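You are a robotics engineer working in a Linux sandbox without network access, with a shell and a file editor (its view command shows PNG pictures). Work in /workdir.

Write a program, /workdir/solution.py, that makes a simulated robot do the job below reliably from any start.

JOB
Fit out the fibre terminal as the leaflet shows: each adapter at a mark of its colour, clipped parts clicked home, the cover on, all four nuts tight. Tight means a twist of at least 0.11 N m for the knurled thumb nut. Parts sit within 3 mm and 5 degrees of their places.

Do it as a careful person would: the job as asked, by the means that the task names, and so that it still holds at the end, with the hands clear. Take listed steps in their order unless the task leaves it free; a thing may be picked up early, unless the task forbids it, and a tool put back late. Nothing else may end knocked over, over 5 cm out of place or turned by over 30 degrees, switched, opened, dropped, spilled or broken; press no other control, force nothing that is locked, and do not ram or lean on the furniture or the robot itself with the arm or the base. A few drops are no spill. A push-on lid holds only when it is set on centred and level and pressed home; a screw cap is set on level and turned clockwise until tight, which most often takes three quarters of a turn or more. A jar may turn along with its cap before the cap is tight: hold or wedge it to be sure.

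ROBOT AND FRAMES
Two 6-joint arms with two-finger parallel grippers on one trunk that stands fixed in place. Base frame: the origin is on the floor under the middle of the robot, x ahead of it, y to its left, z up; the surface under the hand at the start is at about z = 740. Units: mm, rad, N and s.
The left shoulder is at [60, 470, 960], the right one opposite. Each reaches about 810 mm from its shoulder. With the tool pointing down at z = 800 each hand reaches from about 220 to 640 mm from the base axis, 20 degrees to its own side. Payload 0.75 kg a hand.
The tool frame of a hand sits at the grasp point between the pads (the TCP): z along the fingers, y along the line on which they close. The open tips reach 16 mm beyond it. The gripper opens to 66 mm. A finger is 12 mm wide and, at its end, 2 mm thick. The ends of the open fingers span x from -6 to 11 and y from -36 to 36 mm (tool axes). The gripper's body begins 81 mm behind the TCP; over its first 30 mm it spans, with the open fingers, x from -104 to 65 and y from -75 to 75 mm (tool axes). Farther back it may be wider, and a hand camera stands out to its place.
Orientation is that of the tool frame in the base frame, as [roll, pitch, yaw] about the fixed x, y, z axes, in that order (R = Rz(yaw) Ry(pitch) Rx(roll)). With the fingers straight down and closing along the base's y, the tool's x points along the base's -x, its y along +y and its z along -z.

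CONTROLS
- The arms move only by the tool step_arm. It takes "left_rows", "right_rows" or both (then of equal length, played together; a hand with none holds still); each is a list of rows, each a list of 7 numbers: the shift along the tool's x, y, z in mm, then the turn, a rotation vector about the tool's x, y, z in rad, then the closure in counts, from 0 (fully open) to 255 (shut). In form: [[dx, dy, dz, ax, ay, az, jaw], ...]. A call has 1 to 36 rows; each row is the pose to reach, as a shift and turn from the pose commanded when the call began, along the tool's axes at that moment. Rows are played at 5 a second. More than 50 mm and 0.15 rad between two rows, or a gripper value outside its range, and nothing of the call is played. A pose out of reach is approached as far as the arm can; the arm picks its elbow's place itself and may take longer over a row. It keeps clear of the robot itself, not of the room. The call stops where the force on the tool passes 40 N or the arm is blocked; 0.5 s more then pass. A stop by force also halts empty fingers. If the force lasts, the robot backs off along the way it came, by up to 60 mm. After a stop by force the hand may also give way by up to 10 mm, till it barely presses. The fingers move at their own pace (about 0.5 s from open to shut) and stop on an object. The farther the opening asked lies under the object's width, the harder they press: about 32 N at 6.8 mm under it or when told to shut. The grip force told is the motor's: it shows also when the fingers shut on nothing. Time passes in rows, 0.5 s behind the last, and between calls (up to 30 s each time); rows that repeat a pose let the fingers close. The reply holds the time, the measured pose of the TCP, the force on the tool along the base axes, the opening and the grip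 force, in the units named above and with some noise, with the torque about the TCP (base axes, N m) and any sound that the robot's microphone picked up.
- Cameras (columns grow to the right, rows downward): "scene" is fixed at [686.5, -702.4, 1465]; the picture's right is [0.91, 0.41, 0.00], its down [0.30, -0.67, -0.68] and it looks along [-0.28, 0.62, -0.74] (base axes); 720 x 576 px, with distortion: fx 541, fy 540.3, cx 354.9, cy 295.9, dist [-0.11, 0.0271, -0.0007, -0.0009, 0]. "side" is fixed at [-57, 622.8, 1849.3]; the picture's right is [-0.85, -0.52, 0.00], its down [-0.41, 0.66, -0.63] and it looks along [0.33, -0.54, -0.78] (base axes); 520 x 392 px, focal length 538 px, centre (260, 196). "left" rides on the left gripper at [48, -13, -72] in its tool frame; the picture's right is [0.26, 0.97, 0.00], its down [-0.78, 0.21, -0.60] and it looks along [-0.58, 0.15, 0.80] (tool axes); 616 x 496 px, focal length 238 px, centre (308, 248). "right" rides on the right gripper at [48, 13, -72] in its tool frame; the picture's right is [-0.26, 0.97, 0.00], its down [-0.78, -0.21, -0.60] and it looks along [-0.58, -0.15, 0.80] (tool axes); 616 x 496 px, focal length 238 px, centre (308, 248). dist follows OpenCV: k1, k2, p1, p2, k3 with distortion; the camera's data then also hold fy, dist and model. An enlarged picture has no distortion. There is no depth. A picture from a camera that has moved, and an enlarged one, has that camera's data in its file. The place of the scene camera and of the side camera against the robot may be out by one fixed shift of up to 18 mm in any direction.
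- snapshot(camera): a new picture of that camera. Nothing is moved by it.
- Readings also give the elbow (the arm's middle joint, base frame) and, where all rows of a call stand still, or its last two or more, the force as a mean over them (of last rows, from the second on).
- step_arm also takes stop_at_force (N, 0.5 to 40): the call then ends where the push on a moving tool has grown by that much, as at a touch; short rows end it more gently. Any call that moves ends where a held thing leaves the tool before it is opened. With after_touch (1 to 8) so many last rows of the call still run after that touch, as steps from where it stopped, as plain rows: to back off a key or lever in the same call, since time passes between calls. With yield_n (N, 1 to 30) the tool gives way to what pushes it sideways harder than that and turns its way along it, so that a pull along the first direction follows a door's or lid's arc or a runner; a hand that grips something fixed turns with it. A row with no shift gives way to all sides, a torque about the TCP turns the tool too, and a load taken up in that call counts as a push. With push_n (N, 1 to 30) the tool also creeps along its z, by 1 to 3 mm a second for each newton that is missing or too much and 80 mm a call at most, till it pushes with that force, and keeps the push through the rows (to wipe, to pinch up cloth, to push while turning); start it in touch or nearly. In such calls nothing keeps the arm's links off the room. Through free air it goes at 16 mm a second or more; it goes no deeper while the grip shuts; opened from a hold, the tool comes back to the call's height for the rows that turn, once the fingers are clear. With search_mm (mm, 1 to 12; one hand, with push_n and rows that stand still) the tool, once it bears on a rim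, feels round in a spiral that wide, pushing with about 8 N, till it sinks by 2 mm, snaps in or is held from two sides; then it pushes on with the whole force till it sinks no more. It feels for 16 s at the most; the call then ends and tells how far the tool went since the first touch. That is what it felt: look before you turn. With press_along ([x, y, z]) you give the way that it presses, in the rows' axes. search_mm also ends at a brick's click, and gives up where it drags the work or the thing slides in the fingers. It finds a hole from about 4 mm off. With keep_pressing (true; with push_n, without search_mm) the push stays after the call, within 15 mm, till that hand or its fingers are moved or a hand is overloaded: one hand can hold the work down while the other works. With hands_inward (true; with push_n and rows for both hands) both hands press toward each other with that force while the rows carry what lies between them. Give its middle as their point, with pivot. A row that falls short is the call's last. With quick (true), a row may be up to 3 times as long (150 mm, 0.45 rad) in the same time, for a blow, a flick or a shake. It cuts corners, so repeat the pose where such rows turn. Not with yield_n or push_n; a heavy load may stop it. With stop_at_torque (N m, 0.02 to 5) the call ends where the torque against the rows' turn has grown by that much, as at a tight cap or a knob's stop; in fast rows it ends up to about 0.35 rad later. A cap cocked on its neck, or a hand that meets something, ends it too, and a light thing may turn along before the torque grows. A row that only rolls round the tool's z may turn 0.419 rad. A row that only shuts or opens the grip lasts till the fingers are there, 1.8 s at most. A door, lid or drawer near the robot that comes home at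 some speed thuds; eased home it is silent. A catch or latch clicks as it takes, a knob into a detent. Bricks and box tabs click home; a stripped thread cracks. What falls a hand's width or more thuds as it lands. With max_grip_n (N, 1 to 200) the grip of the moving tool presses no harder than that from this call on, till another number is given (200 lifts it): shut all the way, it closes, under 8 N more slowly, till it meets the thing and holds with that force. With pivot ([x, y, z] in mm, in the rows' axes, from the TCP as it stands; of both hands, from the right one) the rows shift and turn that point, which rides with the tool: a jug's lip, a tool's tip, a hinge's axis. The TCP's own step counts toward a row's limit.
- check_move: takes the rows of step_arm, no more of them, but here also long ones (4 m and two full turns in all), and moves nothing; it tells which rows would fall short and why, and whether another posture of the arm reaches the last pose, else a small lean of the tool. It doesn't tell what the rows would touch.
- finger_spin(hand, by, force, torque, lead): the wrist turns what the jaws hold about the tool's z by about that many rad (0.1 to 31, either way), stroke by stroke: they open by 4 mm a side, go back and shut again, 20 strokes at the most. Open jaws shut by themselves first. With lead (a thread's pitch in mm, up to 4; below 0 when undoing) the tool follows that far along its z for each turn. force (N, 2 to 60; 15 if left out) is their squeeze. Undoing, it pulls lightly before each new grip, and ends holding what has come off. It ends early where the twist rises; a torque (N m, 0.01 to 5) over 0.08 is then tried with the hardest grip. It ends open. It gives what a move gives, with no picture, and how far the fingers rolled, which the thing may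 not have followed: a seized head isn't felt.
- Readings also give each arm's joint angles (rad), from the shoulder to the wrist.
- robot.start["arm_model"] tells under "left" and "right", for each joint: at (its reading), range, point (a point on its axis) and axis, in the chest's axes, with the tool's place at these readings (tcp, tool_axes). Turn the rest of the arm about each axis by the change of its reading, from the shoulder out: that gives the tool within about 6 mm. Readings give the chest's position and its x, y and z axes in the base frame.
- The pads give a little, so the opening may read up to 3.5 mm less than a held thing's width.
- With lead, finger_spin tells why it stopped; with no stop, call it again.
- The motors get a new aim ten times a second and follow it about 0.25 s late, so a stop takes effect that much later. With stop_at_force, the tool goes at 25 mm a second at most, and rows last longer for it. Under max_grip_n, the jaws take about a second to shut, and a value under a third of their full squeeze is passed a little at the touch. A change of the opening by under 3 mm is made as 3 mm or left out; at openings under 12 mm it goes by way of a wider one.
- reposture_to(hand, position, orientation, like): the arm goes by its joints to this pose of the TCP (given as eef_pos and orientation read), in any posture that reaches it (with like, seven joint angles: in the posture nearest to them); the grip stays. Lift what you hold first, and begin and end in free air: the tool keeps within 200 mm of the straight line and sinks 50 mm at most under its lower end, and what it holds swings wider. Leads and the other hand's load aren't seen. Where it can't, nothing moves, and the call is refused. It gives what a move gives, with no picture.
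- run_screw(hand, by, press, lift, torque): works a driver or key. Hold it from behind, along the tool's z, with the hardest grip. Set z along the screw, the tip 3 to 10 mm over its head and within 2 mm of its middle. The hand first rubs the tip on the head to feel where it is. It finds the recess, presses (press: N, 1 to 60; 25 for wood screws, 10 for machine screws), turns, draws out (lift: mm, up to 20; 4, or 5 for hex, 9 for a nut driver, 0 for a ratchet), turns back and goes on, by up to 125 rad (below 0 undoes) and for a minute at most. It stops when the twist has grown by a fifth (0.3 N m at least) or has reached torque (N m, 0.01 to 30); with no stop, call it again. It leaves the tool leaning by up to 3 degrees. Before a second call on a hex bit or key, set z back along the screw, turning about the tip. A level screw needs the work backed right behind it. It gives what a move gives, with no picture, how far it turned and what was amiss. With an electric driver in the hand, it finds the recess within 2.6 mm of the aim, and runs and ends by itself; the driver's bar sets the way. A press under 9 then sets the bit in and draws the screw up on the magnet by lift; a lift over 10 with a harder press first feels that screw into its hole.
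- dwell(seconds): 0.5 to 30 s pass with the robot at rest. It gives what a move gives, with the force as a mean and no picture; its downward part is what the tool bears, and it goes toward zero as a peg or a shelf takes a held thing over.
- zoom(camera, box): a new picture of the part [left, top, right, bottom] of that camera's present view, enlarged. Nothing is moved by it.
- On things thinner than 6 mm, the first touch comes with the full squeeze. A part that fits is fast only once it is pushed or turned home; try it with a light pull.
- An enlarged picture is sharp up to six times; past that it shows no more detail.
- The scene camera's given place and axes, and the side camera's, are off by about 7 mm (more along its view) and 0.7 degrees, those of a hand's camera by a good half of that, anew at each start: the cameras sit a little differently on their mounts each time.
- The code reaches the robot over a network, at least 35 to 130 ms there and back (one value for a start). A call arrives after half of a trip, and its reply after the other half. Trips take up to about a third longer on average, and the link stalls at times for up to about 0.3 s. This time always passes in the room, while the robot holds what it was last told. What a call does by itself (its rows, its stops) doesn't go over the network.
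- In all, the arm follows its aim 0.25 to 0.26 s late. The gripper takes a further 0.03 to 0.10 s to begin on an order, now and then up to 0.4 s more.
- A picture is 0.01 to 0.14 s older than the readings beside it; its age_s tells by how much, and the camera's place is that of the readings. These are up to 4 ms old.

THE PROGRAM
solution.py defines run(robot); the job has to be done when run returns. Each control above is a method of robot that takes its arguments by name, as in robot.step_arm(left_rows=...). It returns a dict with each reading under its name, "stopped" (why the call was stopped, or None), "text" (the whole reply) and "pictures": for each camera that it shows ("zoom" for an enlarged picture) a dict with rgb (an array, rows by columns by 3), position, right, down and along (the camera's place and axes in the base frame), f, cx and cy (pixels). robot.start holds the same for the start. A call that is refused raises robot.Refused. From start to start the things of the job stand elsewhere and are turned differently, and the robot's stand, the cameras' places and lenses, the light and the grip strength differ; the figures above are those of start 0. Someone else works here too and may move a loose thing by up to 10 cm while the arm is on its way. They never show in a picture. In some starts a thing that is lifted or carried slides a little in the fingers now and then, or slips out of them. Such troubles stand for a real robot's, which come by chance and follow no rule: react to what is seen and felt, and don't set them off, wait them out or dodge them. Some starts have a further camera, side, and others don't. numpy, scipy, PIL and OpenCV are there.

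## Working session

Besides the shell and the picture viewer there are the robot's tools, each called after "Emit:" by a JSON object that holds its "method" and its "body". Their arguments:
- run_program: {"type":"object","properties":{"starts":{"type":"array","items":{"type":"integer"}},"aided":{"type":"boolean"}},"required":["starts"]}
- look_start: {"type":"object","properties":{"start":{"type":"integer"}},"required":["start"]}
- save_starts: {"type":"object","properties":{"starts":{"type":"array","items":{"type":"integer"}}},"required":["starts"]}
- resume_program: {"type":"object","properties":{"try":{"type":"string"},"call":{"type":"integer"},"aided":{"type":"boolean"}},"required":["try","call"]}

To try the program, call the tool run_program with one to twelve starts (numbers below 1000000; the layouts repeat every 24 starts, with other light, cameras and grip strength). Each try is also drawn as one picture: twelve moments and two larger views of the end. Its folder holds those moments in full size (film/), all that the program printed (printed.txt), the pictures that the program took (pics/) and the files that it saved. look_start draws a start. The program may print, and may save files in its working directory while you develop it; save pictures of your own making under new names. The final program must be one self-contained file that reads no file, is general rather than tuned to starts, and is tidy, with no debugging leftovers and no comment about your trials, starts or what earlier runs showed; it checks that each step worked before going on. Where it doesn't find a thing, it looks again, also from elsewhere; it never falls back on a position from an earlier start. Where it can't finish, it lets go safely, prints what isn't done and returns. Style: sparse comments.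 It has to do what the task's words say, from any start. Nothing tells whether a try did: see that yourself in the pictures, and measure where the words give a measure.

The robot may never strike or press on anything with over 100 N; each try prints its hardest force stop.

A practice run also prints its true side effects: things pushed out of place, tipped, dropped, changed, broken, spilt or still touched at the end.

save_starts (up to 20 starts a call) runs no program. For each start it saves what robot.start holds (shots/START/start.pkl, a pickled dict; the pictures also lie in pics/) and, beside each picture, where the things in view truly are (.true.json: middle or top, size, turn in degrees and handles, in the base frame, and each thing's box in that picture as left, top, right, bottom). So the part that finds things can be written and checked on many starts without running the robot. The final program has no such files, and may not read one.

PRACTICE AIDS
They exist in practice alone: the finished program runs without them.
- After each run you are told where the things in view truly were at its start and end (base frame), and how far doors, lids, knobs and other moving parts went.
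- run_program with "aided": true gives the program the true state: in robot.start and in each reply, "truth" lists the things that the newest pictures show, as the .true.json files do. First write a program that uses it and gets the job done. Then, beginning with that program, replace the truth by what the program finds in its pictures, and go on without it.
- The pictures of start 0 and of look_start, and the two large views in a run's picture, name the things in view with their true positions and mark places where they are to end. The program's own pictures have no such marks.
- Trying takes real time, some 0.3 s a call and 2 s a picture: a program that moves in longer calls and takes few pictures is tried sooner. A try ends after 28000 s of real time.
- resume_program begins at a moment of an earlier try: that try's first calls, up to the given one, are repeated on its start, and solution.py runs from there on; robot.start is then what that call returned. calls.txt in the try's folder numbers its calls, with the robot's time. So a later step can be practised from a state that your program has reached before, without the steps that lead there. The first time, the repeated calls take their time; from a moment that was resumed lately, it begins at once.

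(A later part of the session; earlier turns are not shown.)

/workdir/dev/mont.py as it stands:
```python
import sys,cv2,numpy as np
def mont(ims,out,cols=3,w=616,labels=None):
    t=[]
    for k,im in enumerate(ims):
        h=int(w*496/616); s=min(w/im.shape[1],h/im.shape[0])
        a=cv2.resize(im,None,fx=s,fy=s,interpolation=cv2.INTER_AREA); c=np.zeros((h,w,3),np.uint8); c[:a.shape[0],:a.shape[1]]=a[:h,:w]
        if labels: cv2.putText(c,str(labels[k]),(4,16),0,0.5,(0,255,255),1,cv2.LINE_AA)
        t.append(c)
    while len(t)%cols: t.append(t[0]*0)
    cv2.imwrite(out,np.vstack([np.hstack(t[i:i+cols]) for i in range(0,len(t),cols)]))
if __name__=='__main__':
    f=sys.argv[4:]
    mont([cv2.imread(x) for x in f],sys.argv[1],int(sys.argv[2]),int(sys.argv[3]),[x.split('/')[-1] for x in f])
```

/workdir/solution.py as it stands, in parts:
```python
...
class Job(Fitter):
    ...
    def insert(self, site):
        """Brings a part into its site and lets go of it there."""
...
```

Emit:
{"method": "run_program", "body": {"starts": [136,46,121,122,123,124,125,126,127,128]}}

```text
start 136: the program ran to its end; ended at 2378 s after 1315 calls; force stops 0; side effects: none; picture: runs/055_start136/film.png
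truly, at the start (base frame, mm): terminal shell middle [419.0, -100.0, 764.0], turned -91.0 degrees; cable clamp middle [329.0, 245.0, 744.0], turned -92.0 degrees; splice deck middle [396.0, 135.0, 745.0], turned -80.0 degrees; clear terminal cover middle [415.0, -334.0, 757.0], turned 4.0 degrees; blue adapter middle [318.0, 84.0, 745.0], turned -106.0 degrees; blue adapter middle [267.0, -113.0, 745.0], turned 62.0 degrees; green adapter middle [248.0, 105.0, 745.0], turned -53.0 degrees; green adapter middle [317.0, -80.0, 745.0], turned -164.0 degrees; blue adapter middle [253.0, -199.0, 745.0], turned -27.0 degrees; green adapter middle [310.0, 0.0, 745.0], turned -124.0 degrees; cable grommet middle [251.0, -322.0, 746.0], turned 104.0 degrees; cable grommet middle [315.0, -206.0, 746.0], turned 180.0 degrees; fibre spool middle [512.0, 269.0, 748.0], turned 172.0 degrees; fibre spool middle [269.0, 208.0, 748.0], turned -86.0 degrees; splitter module middle [222.0, 220.0, 746.0], turned 84.0 degrees; knurled thumb nut middle [490.0, 102.0, 747.0], turned -60.0 degrees
truly, at the end (base frame, mm): terminal shell middle [379.0, -146.0, 764.0], turned -68.0 degrees; cable clamp middle [392.0, -80.0, 756.0], turned -68.0 degrees; splice deck middle [414.0, -179.0, 761.0], turned 112.0 degrees; clear terminal cover middle [379.0, -147.0, 779.0], turned 112.0 degrees; blue adapter middle [337.0, -210.0, 757.0], turned 113.0 degrees; blue adapter middle [293.0, -103.0, 757.0], turned 112.0 degrees; green adapter middle [348.0, -237.0, 757.0], turned 113.0 degrees; green adapter middle [315.0, -157.0, 757.0], turned -68.0 degrees; blue adapter middle [304.0, -130.0, 757.0], turned 113.0 degrees; green adapter middle [326.0, -183.0, 757.0], turned 112.0 degrees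; cable grommet middle [413.0, -54.0, 754.0], turned 111.0 degrees; cable grommet middle [424.0, -82.0, 754.0], turned 111.0 degrees; fibre spool middle [360.0, -126.0, 753.0], turned -112.0 degrees; fibre spool middle [343.0, -85.0, 753.0], turned 9.0 degrees; splitter module middle [370.0, -200.0, 752.0], turned 112.0 degrees; knurled thumb nut middle [337.0, -43.0, 788.0], turned 72.0 degrees
Trying again: the splitter is not where it should be
The terminal is fitted out.

start 46: the program ran to its end; ended at 2065 s after 1152 calls; force stops 0; side effects: none; picture: runs/055_start46/film.png
truly, at the start (base frame, mm): terminal shell middle [456.0, -184.0, 764.0], turned -92.0 degrees; cable clamp middle [330.0, 35.0, 744.0], turned 116.0 degrees; splice deck middle [485.0, 71.0, 745.0], turned -140.0 degrees; clear terminal cover middle [482.0, -391.0, 757.0], turned -1.0 degrees; blue adapter middle [355.0, -25.0, 745.0], turned -91.0 degrees; blue adapter middle [318.0, -204.0, 745.0], turned -83.0 degrees; green adapter middle [420.0, -13.0, 745.0], turned -60.0 degrees; green adapter middle [319.0, -383.0, 745.0], turned 18.0 degrees; blue adapter middle [323.0, -288.0, 745.0], turned -18.0 degrees; green adapter middle [317.0, -146.0, 745.0], turned 99.0 degrees; cable grommet middle [283.0, 22.0, 746.0], turned 83.0 degrees; cable grommet middle [508.0, -507.0, 746.0], turned -3.0 degrees; fibre spool middle [372.0, 114.0, 748.0], turned 14.0 degrees; fibre spool middle [602.0, 28.0, 748.0], turned -76.0 degrees; splitter module middle [637.0, -66.0, 746.0], turned 96.0 degrees; knurled thumb nut middle [624.0, -137.0, 747.0], turned -75.0 degrees
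truly, at the end (base frame, mm): terminal shell middle [423.0, -194.0, 764.0], turned -77.0 degrees; cable clamp middle [447.0, -130.0, 756.0], turned -77.0 degrees; splice deck middle [452.0, -232.0, 761.0], turned 103.0 degrees; clear terminal cover middle [423.0, -194.0, 779.0], turned 103.0 degrees; blue adapter middle [371.0, -250.0, 757.0], turned 103.0 degrees; blue adapter middle [344.0, -138.0, 757.0], turned -76.0 degrees; green adapter middle [358.0, -194.0, 757.0], turned 103.0 degrees; green adapter middle [364.0, -222.0, 757.0], turned -76.0 degrees; blue adapter middle [351.0, -166.0, 757.0], turned 103.0 degrees; green adapter middle [377.0, -279.0, 757.0], turned -77.0 degrees; cable grommet middle [471.0, -108.0, 754.0], turned 102.0 degrees; cable grommet middle [478.0, -138.0, 754.0], turned -78.0 degrees; fibre spool middle [407.0, -171.0, 753.0], turned 17.0 degrees; fibre spool middle [397.0, -128.0, 753.0], turned -134.0 degrees; splitter module middle [405.0, -245.0, 752.0], turned -77.0 degrees; knurled thumb nut middle [448.0, -302.0, 788.0], turned -67.0 degrees
The terminal is fitted out.

start 121: the program ran to its end; ended at 2088 s after 1174 calls; force stops 1, the hardest at 40 N; side effects: none; picture: runs/055_start121/film.png
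truly, at the start (base frame, mm): terminal shell middle [454.0, -150.0, 764.0], turned 94.0 degrees; cable clamp middle [309.0, 105.0, 744.0], turned 60.0 degrees; splice deck middle [564.0, 55.0, 745.0], turned 160.0 degrees; clear terminal cover middle [539.0, -389.0, 757.0], turned 5.0 degrees; blue adapter middle [264.0, 40.0, 745.0], turned 53.0 degrees; blue adapter middle [347.0, -191.0, 745.0], turned -90.0 degrees; green adapter middle [276.0, -9.0, 745.0], turned -152.0 degrees; green adapter middle [373.0, -315.0, 745.0], turned -9.0 degrees; blue adapter middle [280.0, -286.0, 745.0], turned -109.0 degrees; green adapter middle [283.0, -146.0, 745.0], turned -61.0 degrees; cable grommet middle [282.0, -225.0, 746.0], turned 59.0 degrees; cable grommet middle [326.0, -387.0, 746.0], turned 173.0 degrees; fibre spool middle [399.0, 158.0, 748.0], turned 141.0 degrees; fibre spool middle [336.0, 1.0, 748.0], turned -58.0 degrees; splitter module middle [323.0, 228.0, 746.0], turned -12.0 degrees; knurled thumb nut middle [656.0, -61.0, 747.0], turned 129.0 degrees
truly, at the end (base frame, mm): terminal shell middle [420.0, -199.0, 764.0], turned 100.0 degrees; cable clamp middle [392.0, -261.0, 756.0], turned -80.0 degrees; splice deck middle [393.0, -159.0, 761.0], turned 100.0 degrees; clear terminal cover middle [420.0, -198.0, 779.0], turned 100.0 degrees; blue adapter middle [490.0, -231.0, 757.0], turned -81.0 degrees; blue adapter middle [475.0, -145.0, 757.0], turned -80.0 degrees; green adapter middle [470.0, -116.0, 757.0], turned -80.0 degrees; green adapter middle [485.0, -202.0, 757.0], turned -80.0 degrees; blue adapter middle [495.0, -259.0, 757.0], turned 100.0 degrees; green adapter middle [480.0, -174.0, 757.0], turned -80.0 degrees;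 cable grommet middle [367.0, -281.0, 754.0], turned -81.0 degrees; cable grommet middle [362.0, -252.0, 754.0], turned 101.0 degrees; fibre spool middle [434.0, -223.0, 753.0], turned -24.0 degrees; fibre spool middle [442.0, -266.0, 753.0], turned 131.0 degrees; splitter module middle [440.0, -149.0, 752.0], turned 100.0 degrees; knurled thumb nut middle [401.0, -89.0, 788.0], turned -7.0 degrees
The terminal is fitted out.

start 122: the program ran to its end; ended at 2329 s after 1210 calls; force stops 1, the hardest at 40 N; side effects: none; picture: runs/055_start122/film.png
truly, at the start (base frame, mm): terminal shell middle [460.0, -70.0, 764.0], turned -90.0 degrees; cable clamp middle [459.0, 245.0, 744.0], turned -6.0 degrees; splice deck middle [480.0, 153.0, 745.0], turned -93.0 degrees; clear terminal cover middle [509.0, -326.0, 757.0], turned 10.0 degrees; blue adapter middle [271.0, 131.0, 745.0], turned -174.0 degrees; blue adapter middle [357.0, -194.0, 745.0], turned 82.0 degrees; green adapter middle [320.0, -97.0, 745.0], turned 107.0 degrees; green adapter middle [324.0, -255.0, 745.0], turned -94.0 degrees; blue adapter middle [305.0, -163.0, 745.0], turned -90.0 degrees; green adapter middle [324.0, 33.0, 745.0], turned -50.0 degrees; cable grommet middle [575.0, -191.0, 746.0], turned 5.0 degrees; cable grommet middle [280.0, -212.0, 746.0], turned -136.0 degrees; fibre spool middle [329.0, 193.0, 748.0], turned 162.0 degrees; fibre spool middle [400.0, 119.0, 748.0], turned 104.0 degrees; splitter module middle [627.0, 169.0, 746.0], turned 73.0 degrees; knurled thumb nut middle [631.0, 44.0, 747.0], turned -54.0 degrees
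truly, at the end (base frame, mm): terminal shell middle [387.0, -123.0, 764.0], turned -27.0 degrees; cable clamp middle [354.0, -63.0, 756.0], turned -27.0 degrees; splice deck middle [436.0, -125.0, 761.0], turned -27.0 degrees; clear terminal cover middle [388.0, -123.0, 779.0], turned -27.0 degrees; blue adapter middle [397.0, -199.0, 757.0], turned 153.0 degrees; blue adapter middle [294.0, -146.0, 757.0], turned -27.0 degrees; green adapter middle [345.0, -172.0, 757.0], turned 153.0 degrees; green adapter middle [423.0, -212.0, 757.0], turned 153.0 degrees; blue adapter middle [320.0, -159.0, 757.0], turned 153.0 degrees; green adapter middle [371.0, -185.0, 757.0], turned -27.0 degrees; cable grommet middle [353.0, -31.0, 754.0], turned 152.0 degrees; cable grommet middle [380.0, -44.0, 754.0], turned -27.0 degrees; fibre spool middle [359.0, -120.0, 753.0], turned -113.0 degrees; fibre spool middle [320.0, -100.0, 753.0], turned -163.0 degrees; splitter module middle [415.0, -169.0, 752.0], turned 153.0 degrees; knurled thumb nut middle [486.0, -173.0, 788.0], turned 39.0 degrees
The terminal is fitted out.

start 123: the program ran to its end; ended at 2014 s after 1109 calls; force stops 0; side effects: none; picture: runs/055_start123/film.png
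truly, at the start (base frame, mm): terminal shell middle [461.0, -176.0, 764.0], turned -91.0 degrees; cable clamp middle [581.0, 45.0, 744.0], turned 78.0 degrees; splice deck middle [483.0, 60.0, 745.0], turned 96.0 degrees; clear terminal cover middle [486.0, -432.0, 757.0], turned 173.0 degrees; blue adapter middle [410.0, -3.0, 745.0], turned -74.0 degrees; blue adapter middle [294.0, -266.0, 745.0], turned 46.0 degrees; green adapter middle [295.0, -133.0, 745.0], turned -126.0 degrees; green adapter middle [312.0, -457.0, 745.0], turned -3.0 degrees; blue adapter middle [278.0, -199.0, 745.0], turned -1.0 degrees; green adapter middle [343.0, -241.0, 745.0], turned 29.0 degrees; cable grommet middle [591.0, -125.0, 746.0], turned 147.0 degrees; cable grommet middle [323.0, -354.0, 746.0], turned 104.0 degrees; fibre spool middle [305.0, 98.0, 748.0], turned 164.0 degrees; fibre spool middle [385.0, 131.0, 748.0], turned 42.0 degrees; splitter module middle [326.0, -12.0, 746.0], turned -2.0 degrees; knurled thumb nut middle [620.0, -187.0, 747.0], turned 167.0 degrees
truly, at the end (base frame, mm): terminal shell middle [428.0, -224.0, 764.0], turned -85.0 degrees; cable clamp middle [460.0, -163.0, 756.0], turned 95.0 degrees; splice deck middle [452.0, -266.0, 761.0], turned -85.0 degrees; clear terminal cover middle [427.0, -224.0, 779.0], turned -85.0 degrees; blue adapter middle [369.0, -273.0, 757.0], turned -85.0 degrees; blue adapter middle [358.0, -157.0, 757.0], turned 95.0 degrees; green adapter middle [366.0, -244.0, 757.0], turned 95.0 degrees; green adapter middle [371.0, -302.0, 757.0], turned -85.0 degrees; blue adapter middle [361.0, -186.0, 757.0], turned 95.0 degrees; green adapter middle [364.0, -215.0, 757.0], turned 95.0 degrees; cable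 grommet middle [490.0, -176.0, 754.0], turned 94.0 degrees; cable grommet middle [488.0, -146.0, 754.0], turned 94.0 degrees; fibre spool middle [412.0, -155.0, 753.0], turned 169.0 degrees; fibre spool middle [416.0, -199.0, 753.0], turned -162.0 degrees; splitter module middle [403.0, -272.0, 752.0], turned -85.0 degrees; knurled thumb nut middle [463.0, -190.0, 767.0], turned -49.0 degrees
Trying again: the spool is not where it should be
The terminal is fitted out.

start 124: the program ran to its end; ended at 2238 s after 1194 calls; force stops 0; side effects: none; picture: runs/055_start124/film.png
truly, at the start (base frame, mm): terminal shell middle [460.0, -70.0, 764.0], turned -90.0 degrees; cable clamp middle [259.0, 94.0, 744.0], turned 86.0 degrees; splice deck middle [428.0, 172.0, 745.0], turned 83.0 degrees; clear terminal cover middle [485.0, -301.0, 757.0], turned -1.0 degrees; blue adapter middle [344.0, 32.0, 745.0], turned 163.0 degrees; blue adapter middle [313.0, -90.0, 745.0], turned 169.0 degrees; green adapter middle [369.0, 89.0, 745.0], turned 91.0 degrees; green adapter middle [275.0, -252.0, 745.0], turned 1.0 degrees; blue adapter middle [320.0, -146.0, 745.0], turned -167.0 degrees; green adapter middle [353.0, -23.0, 745.0], turned 152.0 degrees; cable grommet middle [296.0, -302.0, 746.0], turned 121.0 degrees; cable grommet middle [558.0, -400.0, 746.0], turned 8.0 degrees; fibre spool middle [583.0, 87.0, 748.0], turned -169.0 degrees; fibre spool middle [297.0, 256.0, 748.0], turned -32.0 degrees; splitter module middle [483.0, 284.0, 746.0], turned 136.0 degrees; knurled thumb nut middle [569.0, -19.0, 747.0], turned 58.0 degrees
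truly, at the end (base frame, mm): terminal shell middle [393.0, -114.0, 764.0], turned -30.0 degrees; cable clamp middle [364.0, -53.0, 756.0], turned 150.0 degrees; splice deck middle [441.0, -120.0, 761.0], turned -30.0 degrees; clear terminal cover middle [394.0, -114.0, 779.0], turned 149.0 degrees; blue adapter middle [399.0, -191.0, 757.0], turned -30.0 degrees; blue adapter middle [324.0, -147.0, 757.0], turned -30.0 degrees; green adapter middle [424.0, -205.0, 757.0], turned -30.0 degrees; green adapter middle [374.0, -176.0, 757.0], turned -30.0 degrees; blue adapter middle [299.0, -132.0, 757.0], turned -30.0 degrees; green adapter middle [349.0, -162.0, 757.0], turned 150.0 degrees; cable grommet middle [365.0, -21.0, 754.0], turned 148.0 degrees; cable grommet middle [391.0, -36.0, 754.0], turned 149.0 degrees; fibre spool middle [328.0, -87.0, 753.0], turned -141.0 degrees; fibre spool middle [366.0, -110.0, 753.0], turned 75.0 degrees; splitter module middle [418.0, -163.0, 752.0], turned -31.0 degrees; knurled thumb nut middle [386.0, -66.0, 767.0], turned -4.0 degrees
Trying again: the green adapter is not where it should be
The terminal is fitted out.

start 125: the program ran to its end; ended at 2231 s after 1204 calls; force stops 0; side effects: none; picture: runs/055_start125/film.png
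truly, at the start (base frame, mm): terminal shell middle [410.0, -120.0, 764.0], turned -90.0 degrees; cable clamp middle [582.0, 135.0, 744.0], turned -89.0 degrees; splice deck middle [371.0, 122.0, 745.0], turned -154.0 degrees; clear terminal cover middle [400.0, -346.0, 757.0], turned -1.0 degrees; blue adapter middle [253.0, 67.0, 745.0], turned 2.0 degrees; blue adapter middle [231.0, -161.0, 745.0], turned -107.0 degrees; green adapter middle [266.0, -29.0, 745.0], turned -130.0 degrees; green adapter middle [239.0, -264.0, 745.0], turned 94.0 degrees; blue adapter middle [254.0, -213.0, 745.0], turned -84.0 degrees; green adapter middle [303.0, -151.0, 745.0], turned 123.0 degrees; cable grommet middle [270.0, -100.0, 746.0], turned 37.0 degrees; cable grommet middle [313.0, -206.0, 746.0], turned -105.0 degrees; fibre spool middle [279.0, 243.0, 748.0], turned -73.0 degrees; fibre spool middle [480.0, 210.0, 748.0], turned 53.0 degrees; splitter module middle [364.0, 41.0, 746.0], turned 177.0 degrees; knurled thumb nut middle [528.0, 42.0, 747.0], turned -124.0 degrees
truly, at the end (base frame, mm): terminal shell middle [392.0, -164.0, 764.0], turned -80.0 degrees; cable clamp middle [419.0, -102.0, 756.0], turned -81.0 degrees; splice deck middle [419.0, -204.0, 761.0], turned 100.0 degrees; clear terminal cover middle [392.0, -165.0, 779.0], turned 100.0 degrees; blue adapter middle [317.0, -103.0, 757.0], turned 100.0 degrees; blue adapter middle [336.0, -218.0, 757.0], turned 99.0 degrees; green adapter middle [331.0, -189.0, 757.0], turned 101.0 degrees; green adapter middle [341.0, -246.0, 757.0], turned -80.0 degrees; blue adapter middle [321.0, -132.0, 757.0], turned 100.0 degrees; green adapter middle [327.0, -160.0, 757.0], turned -80.0 degrees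; cable grommet middle [445.0, -82.0, 754.0], turned 99.0 degrees; cable grommet middle [450.0, -112.0, 754.0], turned 100.0 degrees; fibre spool middle [377.0, -140.0, 753.0], turned -26.0 degrees; fibre spool middle [370.0, -97.0, 753.0], turned 55.0 degrees; splitter module middle [371.0, -214.0, 752.0], turned -81.0 degrees; knurled thumb nut middle [410.0, -274.0, 788.0], turned 47.0 degrees
Trying again: the splitter does not click, so it is upside down
The terminal is fitted out.

start 126: the program ran to its end; ended at 2128 s after 1131 calls; force stops 0; side effects: none; picture: runs/055_start126/film.png
truly, at the start (base frame, mm): terminal shell middle [437.0, -79.0, 764.0], turned -92.0 degrees; cable clamp middle [576.0, 167.0, 744.0], turned -110.0 degrees; splice deck middle [338.0, 247.0, 745.0], turned -58.0 degrees; clear terminal cover middle [464.0, -336.0, 757.0], turned 179.0 degrees; blue adapter middle [366.0, 95.0, 745.0], turned -155.0 degrees; blue adapter middle [297.0, -86.0, 745.0], turned -116.0 degrees; green adapter middle [330.0, 152.0, 745.0], turned 109.0 degrees; green adapter middle [308.0, -201.0, 745.0], turned -66.0 degrees; blue adapter middle [379.0, -231.0, 745.0], turned 158.0 degrees; green adapter middle [316.0, 51.0, 745.0], turned 157.0 degrees; cable grommet middle [330.0, -22.0, 746.0], turned -138.0 degrees; cable grommet middle [282.0, -263.0, 746.0], turned 42.0 degrees; fibre spool middle [592.0, 290.0, 748.0], turned -56.0 degrees; fibre spool middle [430.0, 110.0, 748.0], turned 51.0 degrees; splitter module middle [432.0, 242.0, 746.0], turned 44.0 degrees; knurled thumb nut middle [561.0, 3.0, 747.0], turned 4.0 degrees
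truly, at the end (base frame, mm): terminal shell middle [448.0, -156.0, 764.0], turned -32.0 degrees; cable clamp middle [420.0, -94.0, 756.0], turned -32.0 degrees; splice deck middle [496.0, -162.0, 761.0], turned -32.0 degrees; clear terminal cover middle [448.0, -155.0, 779.0], turned -32.0 degrees; blue adapter middle [452.0, -232.0, 757.0], turned 149.0 degrees; blue adapter middle [378.0, -187.0, 757.0], turned -32.0 degrees; green adapter middle [476.0, -248.0, 757.0], turned 149.0 degrees; green adapter middle [402.0, -202.0, 757.0], turned -31.0 degrees; blue adapter middle [353.0, -172.0, 757.0], turned -31.0 degrees; green adapter middle [427.0, -217.0, 757.0], turned -31.0 degrees; cable grommet middle [447.0, -77.0, 754.0], turned 147.0 degrees; cable grommet middle [421.0, -62.0, 754.0], turned 147.0 degrees; fibre spool middle [420.0, -151.0, 753.0], turned 163.0 degrees; fibre spool middle [383.0, -128.0, 753.0], turned -141.0 degrees; splitter module middle [472.0, -205.0, 752.0], turned -32.0 degrees; knurled thumb nut middle [353.0, -98.0, 788.0], turned 32.0 degrees
Trying again: the blue adapter is not where it should be
The terminal is fitted out.

start 127: the program ran to its end; ended at 4927 s after 2315 calls; force stops 0; side effects: none; picture: runs/055_start127/film.png
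truly, at the start (base frame, mm): terminal shell middle [405.0, -105.0, 764.0], turned -88.0 degrees; cable clamp middle [334.0, 201.0, 744.0], turned -145.0 degrees; splice deck middle [451.0, 101.0, 745.0], turned -116.0 degrees; clear terminal cover middle [434.0, -345.0, 757.0], turned 17.0 degrees; blue adapter middle [292.0, 10.0, 745.0], turned -82.0 degrees; blue adapter middle [231.0, -11.0, 745.0], turned 110.0 degrees; green adapter middle [296.0, -63.0, 745.0], turned 47.0 degrees; green adapter middle [293.0, -216.0, 745.0], turned -84.0 degrees; blue adapter middle [229.0, -287.0, 745.0], turned -16.0 degrees; green adapter middle [247.0, -123.0, 745.0], turned 108.0 degrees; cable grommet middle [225.0, -185.0, 746.0], turned -110.0 degrees; cable grommet middle [297.0, -157.0, 746.0], turned -6.0 degrees; fibre spool middle [299.0, 98.0, 748.0], turned -38.0 degrees; fibre spool middle [543.0, 238.0, 748.0], turned -124.0 degrees; splitter module middle [637.0, 87.0, 746.0], turned -168.0 degrees; knurled thumb nut middle [550.0, 21.0, 747.0], turned 95.0 degrees
truly, at the end (base frame, mm): terminal shell middle [409.0, -134.0, 764.0], turned -88.0 degrees; cable clamp middle [445.0, -76.0, 756.0], turned -89.0 degrees; splice deck middle [430.0, -178.0, 761.0], turned 92.0 degrees; clear terminal cover middle [409.0, -134.0, 779.0], turned 92.0 degrees; blue adapter middle [343.0, -63.0, 757.0], turned -88.0 degrees; blue adapter middle [345.0, -92.0, 757.0], turned 92.0 degrees; green adapter middle [346.0, -150.0, 757.0], turned 92.0 degrees; green adapter middle [345.0, -121.0, 757.0], turned -88.0 degrees; blue adapter middle [347.0, -179.0, 757.0], turned -88.0 degrees; green adapter middle [348.0, -208.0, 757.0], turned -88.0 degrees; cable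 grommet middle [474.0, -90.0, 754.0], turned 91.0 degrees; cable grommet middle [473.0, -60.0, 754.0], turned 91.0 degrees; fibre spool middle [397.0, -64.0, 753.0], turned -41.0 degrees; fibre spool middle [398.0, -108.0, 753.0], turned -179.0 degrees; splitter module middle [381.0, -181.0, 752.0], turned -89.0 degrees; knurled thumb nut middle [406.0, -23.0, 788.0], turned 50.0 degrees
Trying again: the splitter does not click, so it is upside down
Trying again: the nut is not on its stud
Trying again: the nut is not where it should be
Trying again: the nut cannot be taken as it lies
Trying again: the nut cannot be taken as it lies
Trying again: the nut cannot be taken as it lies
Trying again: the nut cannot be taken as it lies
Trying again: the nut is not where it should be
Trying again: the nut is not where it should be
Trying again: the nut is not where it should be
Trying again: the nut is not where it should be
Trying again: the nut is not where it should be
Trying again: the nut is not where it should be
Trying again: the nut is not where it should be
Trying again: the nut is not where it should be
Trying again: the nut is not where it should be
Trying again: the nut is not where it should be
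Trying again: the nut is not where it should be
Trying again: the nut is not where it should be
Trying again: the nut is not where it should be
Trying again: the nut is not where it should be
Stopped: the nut is not where it should be
Not done: nut

start 128: the program ran to its end; ended at 2168 s after 1176 calls; force stops 0; side effects: none; picture: runs/055_start128/film.png
truly, at the start (base frame, mm): terminal shell middle [425.0, -151.0, 764.0], turned -94.0 degrees; cable clamp middle [237.0, 33.0, 744.0], turned -140.0 degrees; splice deck middle [493.0, 213.0, 745.0], turned -78.0 degrees; clear terminal cover middle [428.0, -386.0, 757.0], turned -5.0 degrees; blue adapter middle [352.0, 130.0, 745.0], turned 131.0 degrees; blue adapter middle [267.0, -144.0, 745.0], turned -97.0 degrees; green adapter middle [427.0, 28.0, 745.0], turned 176.0 degrees; green adapter middle [235.0, -276.0, 745.0], turned -99.0 degrees; blue adapter middle [268.0, -223.0, 745.0], turned -97.0 degrees; green adapter middle [313.0, -97.0, 745.0], turned -77.0 degrees; cable grommet middle [316.0, -259.0, 746.0], turned -157.0 degrees; cable grommet middle [214.0, -155.0, 746.0], turned -102.0 degrees; fibre spool middle [343.0, 188.0, 748.0], turned -66.0 degrees; fibre spool middle [545.0, -3.0, 748.0], turned -61.0 degrees; splitter module middle [310.0, -29.0, 746.0], turned 93.0 degrees; knurled thumb nut middle [552.0, 97.0, 747.0], turned 37.0 degrees
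truly, at the end (base frame, mm): terminal shell middle [405.0, -194.0, 764.0], turned -96.0 degrees; cable clamp middle [449.0, -141.0, 756.0], turned -96.0 degrees; splice deck middle [421.0, -240.0, 761.0], turned 84.0 degrees; clear terminal cover middle [406.0, -193.0, 779.0], turned 84.0 degrees; blue adapter middle [338.0, -231.0, 757.0], turned -96.0 degrees; blue adapter middle [349.0, -116.0, 757.0], turned -96.0 degrees; green adapter middle [335.0, -260.0, 757.0], turned 84.0 degrees; green adapter middle [340.0, -202.0, 757.0], turned -96.0 degrees; blue adapter middle [346.0, -144.0, 757.0], turned -96.0 degrees; green adapter middle [343.0, -173.0, 757.0], turned -96.0 degrees; cable grommet middle [475.0, -159.0, 754.0], turned -97.0 degrees; cable grommet middle [478.0, -129.0, 754.0], turned -96.0 degrees; fibre spool middle [398.0, -167.0, 753.0], turned 47.0 degrees; fibre spool middle [402.0, -123.0, 753.0], turned -35.0 degrees; splitter module middle [372.0, -237.0, 752.0], turned -96.0 degrees; knurled thumb nut middle [394.0, -304.0, 788.0], turned 161.0 degrees
The terminal is fitted out.
```

```bash
cd /workdir/dev; cat chk.py; echo ----; cat chk2.py; echo ----; cat meas.py; echo ----; head -c 900 /tmp/e052.txt; echo; ls ../runs/055_start127 ../runs/055_start127/film; (timeout 100 python3 chk.py 055; ls -la /tmp/chk.png)
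```

```text
import sys,glob,cv2,numpy as np,os
from mont import mont
def pics(d): return sorted((f for f in glob.glob(d+'/pics/*.png') if 'zoom' not in f and 'scene' not in f and 'side' not in f),key=lambda f:int(os.path.basename(f).split('_')[0]))
def score(f):
    im=cv2.imread(f); h=cv2.cvtColor(cv2.GaussianBlur(im,(0,0),1),cv2.COLOR_BGR2HSV); H,S,V=[h[...,k].astype(int) for k in range(3)]
    ok=(S>110)&(V>60)
    m=[ok&(H>100)&(H<120),ok&(H>50)&(H<85),ok&(H>7)&(H<17),ok&(H>20)&(H<32)]
    return min(x.sum() for x in m),m,im
ims=[];lab=[]
for d in sorted(glob.glob('/workdir/runs/%s_start*'%sys.argv[1]),key=lambda d:int(d.split('start')[1])):
    fs=pics(d); fs=fs[int(0.6*len(fs)):]
    sc=[score(f)[0] for f in fs]; good=[k for k,s in enumerate(sc) if s>0.45*max(sc)]
    f=fs[good[-1]]; _,m,im=score(f)
    ys,xs=np.nonzero(cv2.morphologyEx((m[1]|m[2]|m[3]).astype(np.uint8),cv2.MORPH_OPEN,np.ones((3,3))))
    x0,x1,y0,y1=max(xs.min()-45,0),xs.max()+45,max(ys.min()-45,0),ys.max()+45
    ims.append(im[y0:y1,x0:x1]); lab.append(d.split('_')[-1]+' '+os.path.basename(f))
mont(ims,'/tmp/chk.png',4,470,lab)
----
import sys,glob,cv2,numpy as np,os
from mont import mont
def num(f): return int(os.path.basename(f).split('_')[0])
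def pics(d): return sorted((f for f in glob.glob(d+'/pics/*.png') if 'zoom' not in f and 'scene' not in f and 'side' not in f),key=num)
ims=[];lab=[]
for s,after in ((20,1054),(22,858),(23,941),(107,969),(109,918)):
    d='/workdir/runs/052_start%d'%s
    fs=[f for f in pics(d) if num(f)>after]
    def orange(f):
        h=cv2.cvtColor(cv2.imread(f),cv2.COLOR_BGR2HSV).astype(int); return ((h[...,0]>5)&(h[...,0]<17)&(h[...,1]>110)&(h[...,2]>60)).sum()
    k=[i for i,f in enumerate(fs[:8]) if orange(f)>1500]
    f=fs[k[-1]]; ims.append(cv2.imread(f)[:300,100:480]); lab.append('%d %s'%(s,os.path.basename(f)))
for d in sorted(glob.glob('/workdir/runs/052_start*'),key=lambda d:int(d.split('start')[1])):
    f=pics(d)[-1]; ims.append(cv2.imread(f)); lab.append(d.split('_')[-1]+' '+os.path.basename(f))
mont(ims,'/tmp/chk.png',5,380,lab)
ims=[];lab=[]
for d in sorted(glob.glob('/workdir/runs/052_start*'),key=lambda d:int(d.split('start')[1])):
    ims.append(cv2.imread(sorted(glob.glob(d+'/film/*.png'))[-1])); lab.append(d.split('_')[-1])
mont(ims,'/tmp/chk3.png',4,480,lab)
----
import numpy as np,sys
S={'clamp':[(-57,38,756)],'deck':[(44,20,761)],'cover':[(0,0,779)],'B':[(29*(k-2.5),-63.5,757) for k in (0,1,4)],'G':[(29*(k-2.5),-63.5,757) for k in (2,3,5)],
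'gr':[(-72,66.5,754),(-42,66.5,754)],'sp':[(-70,-10,753),(-26,-10,753)],'spl':[(46,-29,752)],'nut':[(-83,38,767),(-31,38,767),(-111,0,788),(111,0,788)]}
order='clamp deck cover B B G G B G gr gr sp sp spl nut'.split()
for line in open(sys.argv[1]):
    name,rest=line.split(':'); v=np.array([[float(x) for x in p.split()] for p in rest.split(';')])
    best=None
    for da in np.arange(-.5,.51,.1):
        a=np.radians(v[0,3]+da); R=np.array([[np.cos(a),np.sin(a)],[-np.sin(a),np.cos(a)]])
        e=[min(np.linalg.norm(np.r_[R@(p[:2]-v[0,:2]),p[2]]-s) for s in S[k]) for k,p in zip(order,v[1:])]
        if best is None or sum(e)<sum(best): best=e
    t=[abs((p[3]-v[0,3]+90)%180-90) for k,p in zip(order,v[1:]) if k not in('sp','nut')]
    print(name,'worst %.1f mm (%s), %.0f deg'%(max(best),order[int(np.argmax(best))],max(t)))
----
20:399 -135 764 126;401 -203 756 127;357 -111 761 -54;398 -135 779 -54;424 -63 757 125;492 -157 757 126;407 -39 757 -54;442 -86 757 -54;475 -133 757 -54;458 -110 757 -54;370 -208 754 127;387 -232 754 125;422 -150 753 0;448 -186 753 0;395 -81 752 126;464 -225 788 0
21:403 -217 764 -166;467 -240 756 14;365 -246 761 14;404 -217 779 14;346 -165 757 13;459 -138 757 -166;374 -158 757 -166;402 -152 757 -166;430 -145 757 -166;318 -172 757 14;489 -264 754 13;460 -271 754 -167;469 -190 753 0;426 -201 753 0;352 -199 752 -166;295 -243 788 0
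22:419 -203 764 -76;441 -138 756 -76;449 -240 761 104;420 -203 779 104;369 -261 757 105;340 -149 757 -75;354 -205 757 104;361 -233 757 -76;347 -177 757 104;376 -289 757 -76;466 -117 754 103;473 -146 754 -76;403 -180 753 0;392 -138 753 0;403 -255 752 -76;447 -311 788 0
23:393 9 764 -75;414 74 756 -75;424 -28 761 105;394 10 779 -75;321 34 757 106;313 62 757 106;336
../runs/055_start127:
calls.txt
film
film.png
pics
printed.txt
solution.py

../runs/055_start127/film:
00_0s.png
01_85s.png
02_241s.png
03_474s.png
04_811s.png
05_1239s.png
06_1699s.png
07_2578s.png
08_3010s.png
09_3513s.png
10_4318s.png
11_4927s.png
-rw-r--r-- 1 agent agent 2233904 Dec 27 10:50 /tmp/chk.png
```

View /workdir/runs/055_start127/film.png

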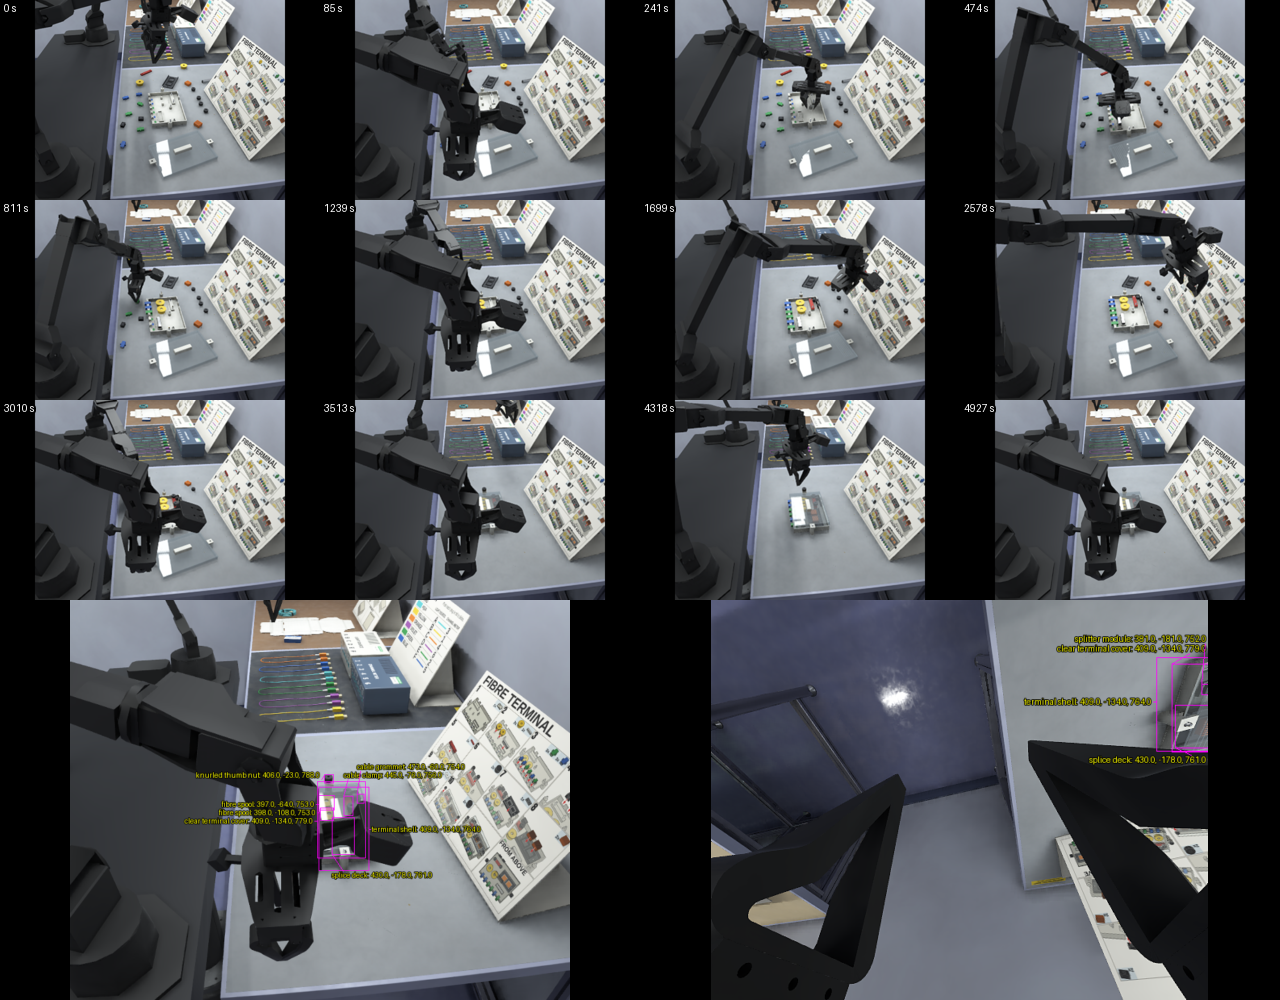

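```bash
cd /workdir/dev; cat > /tmp/e055.txt <<'EOF'
136:379 -146 764 -68;392 -80 756 -68;414 -179 761 112;379 -147 779 112;337 -210 757 113;293 -103 757 112;348 -237 757 113;315 -157 757 -68;304 -130 757 113;326 -183 757 112;413 -54 754 111;424 -82 754 111;360 -126 753 0;343 -85 753 0;370 -200 752 112;337 -43 788 0
46:423 -194 764 -77;447 -130 756 -77;452 -232 761 103;423 -194 779 103;371 -250 757 103;344 -138 757 -76;358 -194 757 103;364 -222 757 -76;351 -166 757 103;377 -279 757 -77;471 -108 754 102;478 -138 754 -78;407 -171 753 0;397 -128 753 0;405 -245 752 -77;448 -302 788 0
121:420 -199 764 100;392 -261 756 -80;393 -159 761 100;420 -198 779 100;490 -231 757 -81;475 -145 757 -80;470 -116 757 -80;485 -202 757 -80;495 -259 757 100;480 -174 757 -80;367 -281 754 -81;362 -252 754 101;434 -223 753 0;442 -266 753 0;440 -149 752 100;401 -89 788 0
122:387 -123 764 -27;354 -63 756 -27;436 -125 761 -27;388 -123 779 -27;397 -199 757 153;294 -146 757 -27;345 -172 757 153;423 -212 757 153;320 -159 757 153;371 -185 757 -27;353 -31 754 152;380 -44 754 -27;359 -120 753 0;320 -100 753 0;415 -169 752 153;486 -173 788 0
123:428 -224 764 -85;460 -163 756 95;452 -266 761 -85;427 -224 779 -85;369 -273 757 -85;358 -157 757 95;366 -244 757 95;371 -302 757 -85;361 -186 757 95;364 -215 757 95;490 -176 754 94;488 -146 754 94;412 -155 753 0;416 -199 753 0;403 -272 752 -85;463 -190 767 0
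124:393 -114 764 -30;364 -53 756 150;441 -120 761 -30;394 -114 779 149;399 -191 757 -30;324 -147 757 -30;424 -205 757 -30;374 -176 757 -30;299 -132 757 -30;349 -162 757 150;365 -21 754 148;391 -36 754 149;328 -87 753 0;366 -110 753 0;418 -163 752 -31;386 -66 767 0
125:392 -164 764 -80;419 -102 756 -81;419 -204 761 100;392 -165 779 100;317 -103 757 100;336 -218 757 99;331 -189 757 101;341 -246 757 -80;321 -132 757 100;327 -160 757 -80;445 -82 754 99;450 -112 754 100;377 -140 753 0;370 -97 753 0;371 -214 752 -81;410 -274 788 0
126:448 -156 764 -32;420 -94 756 -32;496 -162 761 -32;448 -155 779 -32;452 -232 757 149;378 -187 757 -32;476 -248 757 149;402 -202 757 -31;353 -172 757 -31;427 -217 757 -31;447 -77 754 147;421 -62 754 147;420 -151 753 0;383 -128 753 0;472 -205 752 -32;353 -98 788 0
128:405 -194 764 -96;449 -141 756 -96;421 -240 761 84;406 -193 779 84;338 -231 757 -96;349 -116 757 -96;335 -260 757 84;340 -202 757 -96;346 -144 757 -96;343 -173 757 -96;475 -159 754 -97;478 -129 754 -96;398 -167 753 0;402 -123 753 0;372 -237 752 -96;394 -304 788 0
EOF
sed -e "s/'B':\[(29\*(k-2.5),-63.5,757) for k in (0,1,4)\]/'B':[(29*(k-2.5),-63.5,757) for k in range(6)]/" -e "s/for k in (2,3,5)/for k in range(6)/" meas.py > /tmp/meas2.py; python3 /tmp/meas2.py /tmp/e055.txt
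cat > /tmp/c2.py <<'EOF'
import sys,glob,cv2,os
sys.path.insert(0,'/workdir/dev')
from mont import mont
def num(f): return int(os.path.basename(f).split('_')[0])
def pics(d): return sorted((f for f in glob.glob(d+'/pics/*.png') if 'zoom' not in f and 'scene' not in f and 'side' not in f),key=num)
ims=[];lab=[]
for d in sorted(glob.glob('/workdir/runs/055_start*'),key=lambda d:int(d.split('start')[1])):
    f=pics(d)[-1]; ims.append(cv2.imread(f)); lab.append(d.split('_')[-1]+' '+os.path.basename(f))
mont(ims,'/tmp/chk2.png',4,480,lab)
ims=[cv2.imread('/workdir/runs/055_start127/film/'+f)[130:430,220:560] for f in ('05_1239s.png','06_1699s.png','07_2578s.png','10_4318s.png')]
mont(ims,'/tmp/f127.png',2,800,['1239','1699','2578','4318'])
EOF
python3 /tmp/c2.py; grep -n "finger_spin\|stop_at_torque" ../runs/055_start127/calls.txt | cut -c1-110 | head -5; head -3 ../runs/055_start127/calls.txt | cut -c1-200; cmp ../solution.py ../runs/055_start127/solution.py && echo same
```

```text
136 worst 1.2 mm (clamp), 1 deg
46 worst 0.9 mm (gr), 1 deg
121 worst 1.0 mm (cover), 1 deg
122 worst 1.2 mm (G), 1 deg
123 worst 1.2 mm (clamp), 1 deg
124 worst 1.2 mm (clamp), 2 deg
125 worst 1.2 mm (B), 1 deg
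126 worst 1.0 mm (cover), 1 deg
128 worst 1.4 mm (cover), 1 deg
1 1.1 s reposture_to
2 6.1 s step_arm
3 6.9 s reposture_to
same
```

View /tmp/chk.png

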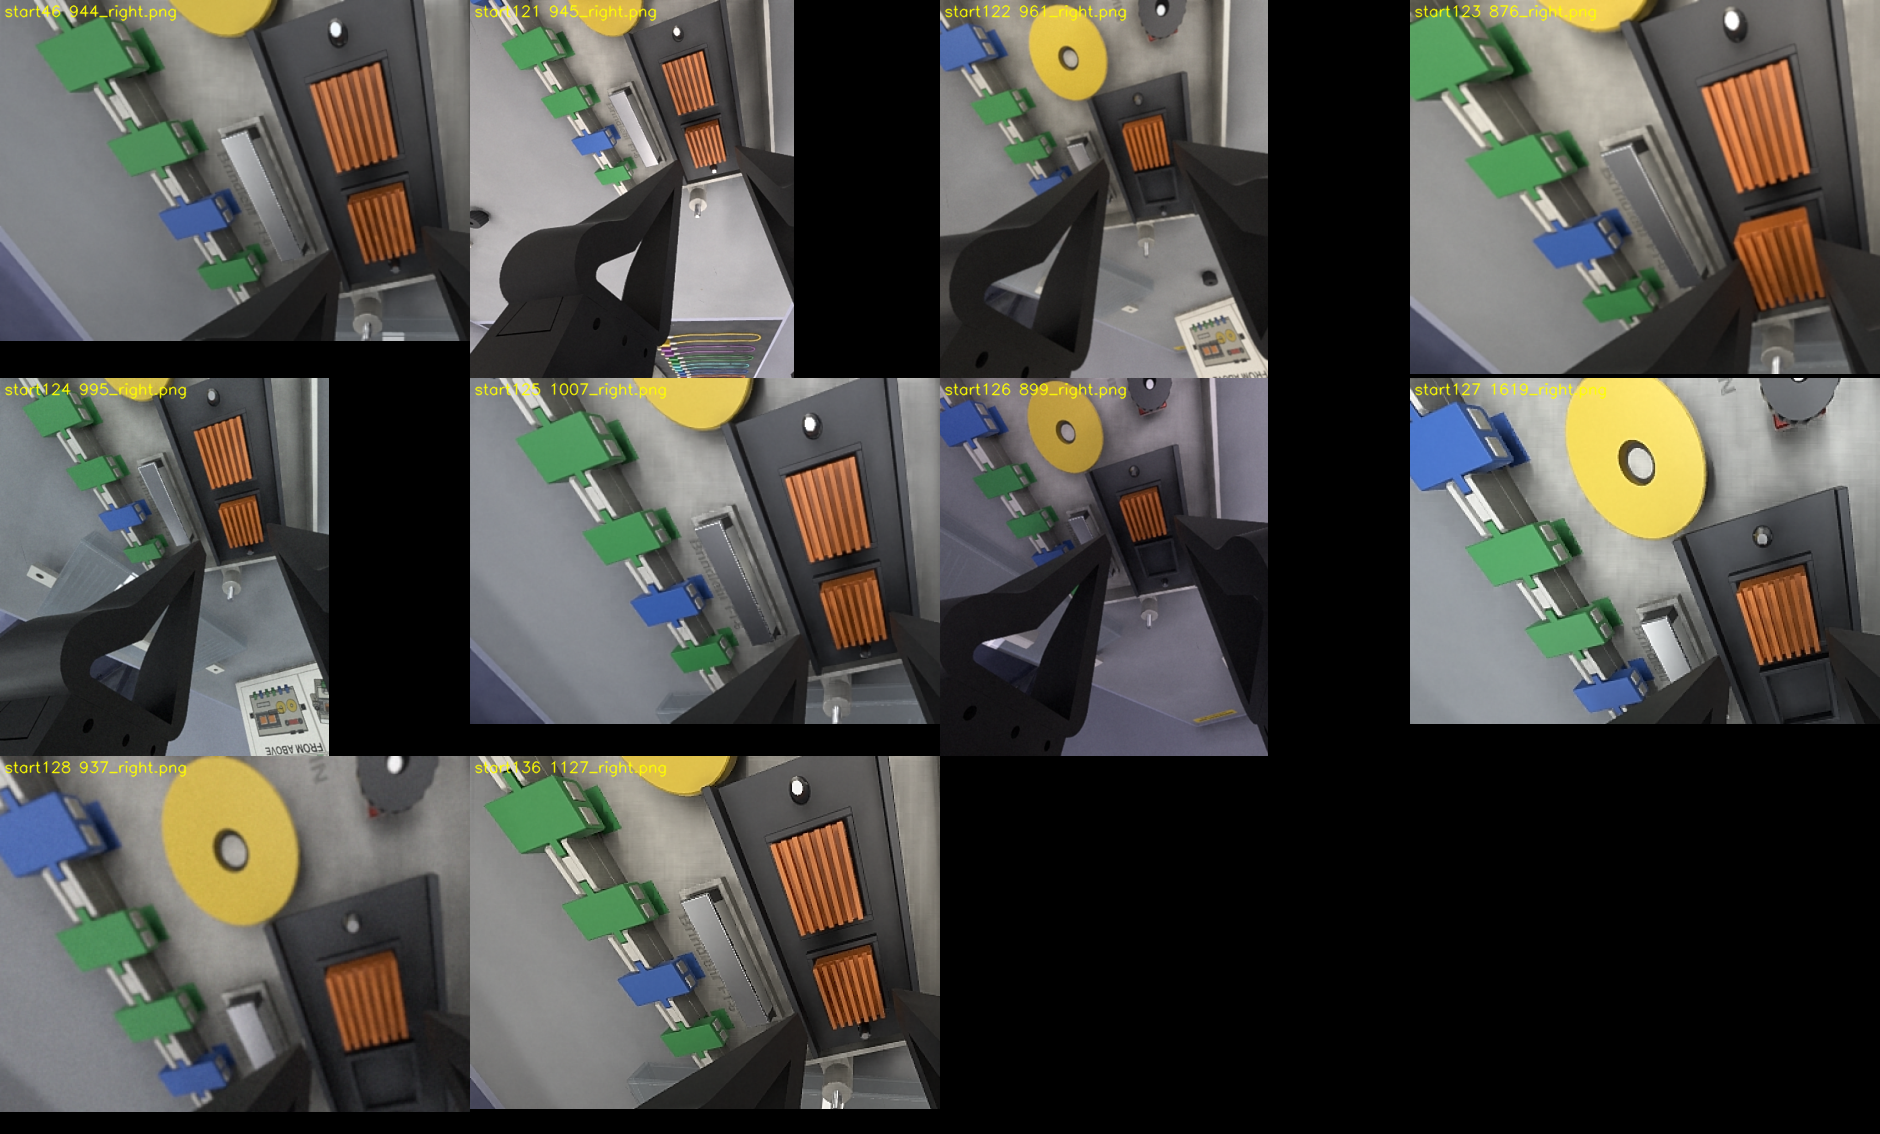

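```bash
cd /workdir/dev; cat > /tmp/c3.py <<'EOF'
import sys,glob,cv2,os,numpy as np
sys.path.insert(0,'/workdir/dev')
from mont import mont
def num(f): return int(os.path.basename(f).split('_')[0])
def pics(d): return sorted((f for f in glob.glob(d+'/pics/*.png') if 'zoom' not in f and 'scene' not in f and 'side' not in f),key=num)
def orange(f):
    h=cv2.cvtColor(cv2.imread(f),cv2.COLOR_BGR2HSV).astype(int); return ((h[...,0]>3)&(h[...,0]<17)&(h[...,1]>110)&(h[...,2]>50)).sum()
ims=[];lab=[]
for s,after in ((122,961),(123,876),(126,899),(128,937)):
    fs=[f for f in pics('/workdir/runs/055_start%d'%s) if num(f)>after]
    k=[i for i,f in enumerate(fs[:7]) if orange(f)>1200]
    f=fs[k[-1]]; ims.append(cv2.imread(f)[:330,100:510]); lab.append('%d %s'%(s,os.path.basename(f)))
for s in (46,121,122,123,124,125,126,128,136):
    f=pics('/workdir/runs/055_start%d'%s)[-1]; ims.append(cv2.imread(f)); lab.append('%d %s'%(s,os.path.basename(f)))
mont(ims,'/tmp/chk2.png',5,390,lab)
EOF
python3 /tmp/c3.py; awk '$2>1380 && $2<2620' ../runs/055_start127/calls.txt | grep -c . ; ls ../runs/055_start127/pics/*.png | wc -l
```

```text
525
789
```

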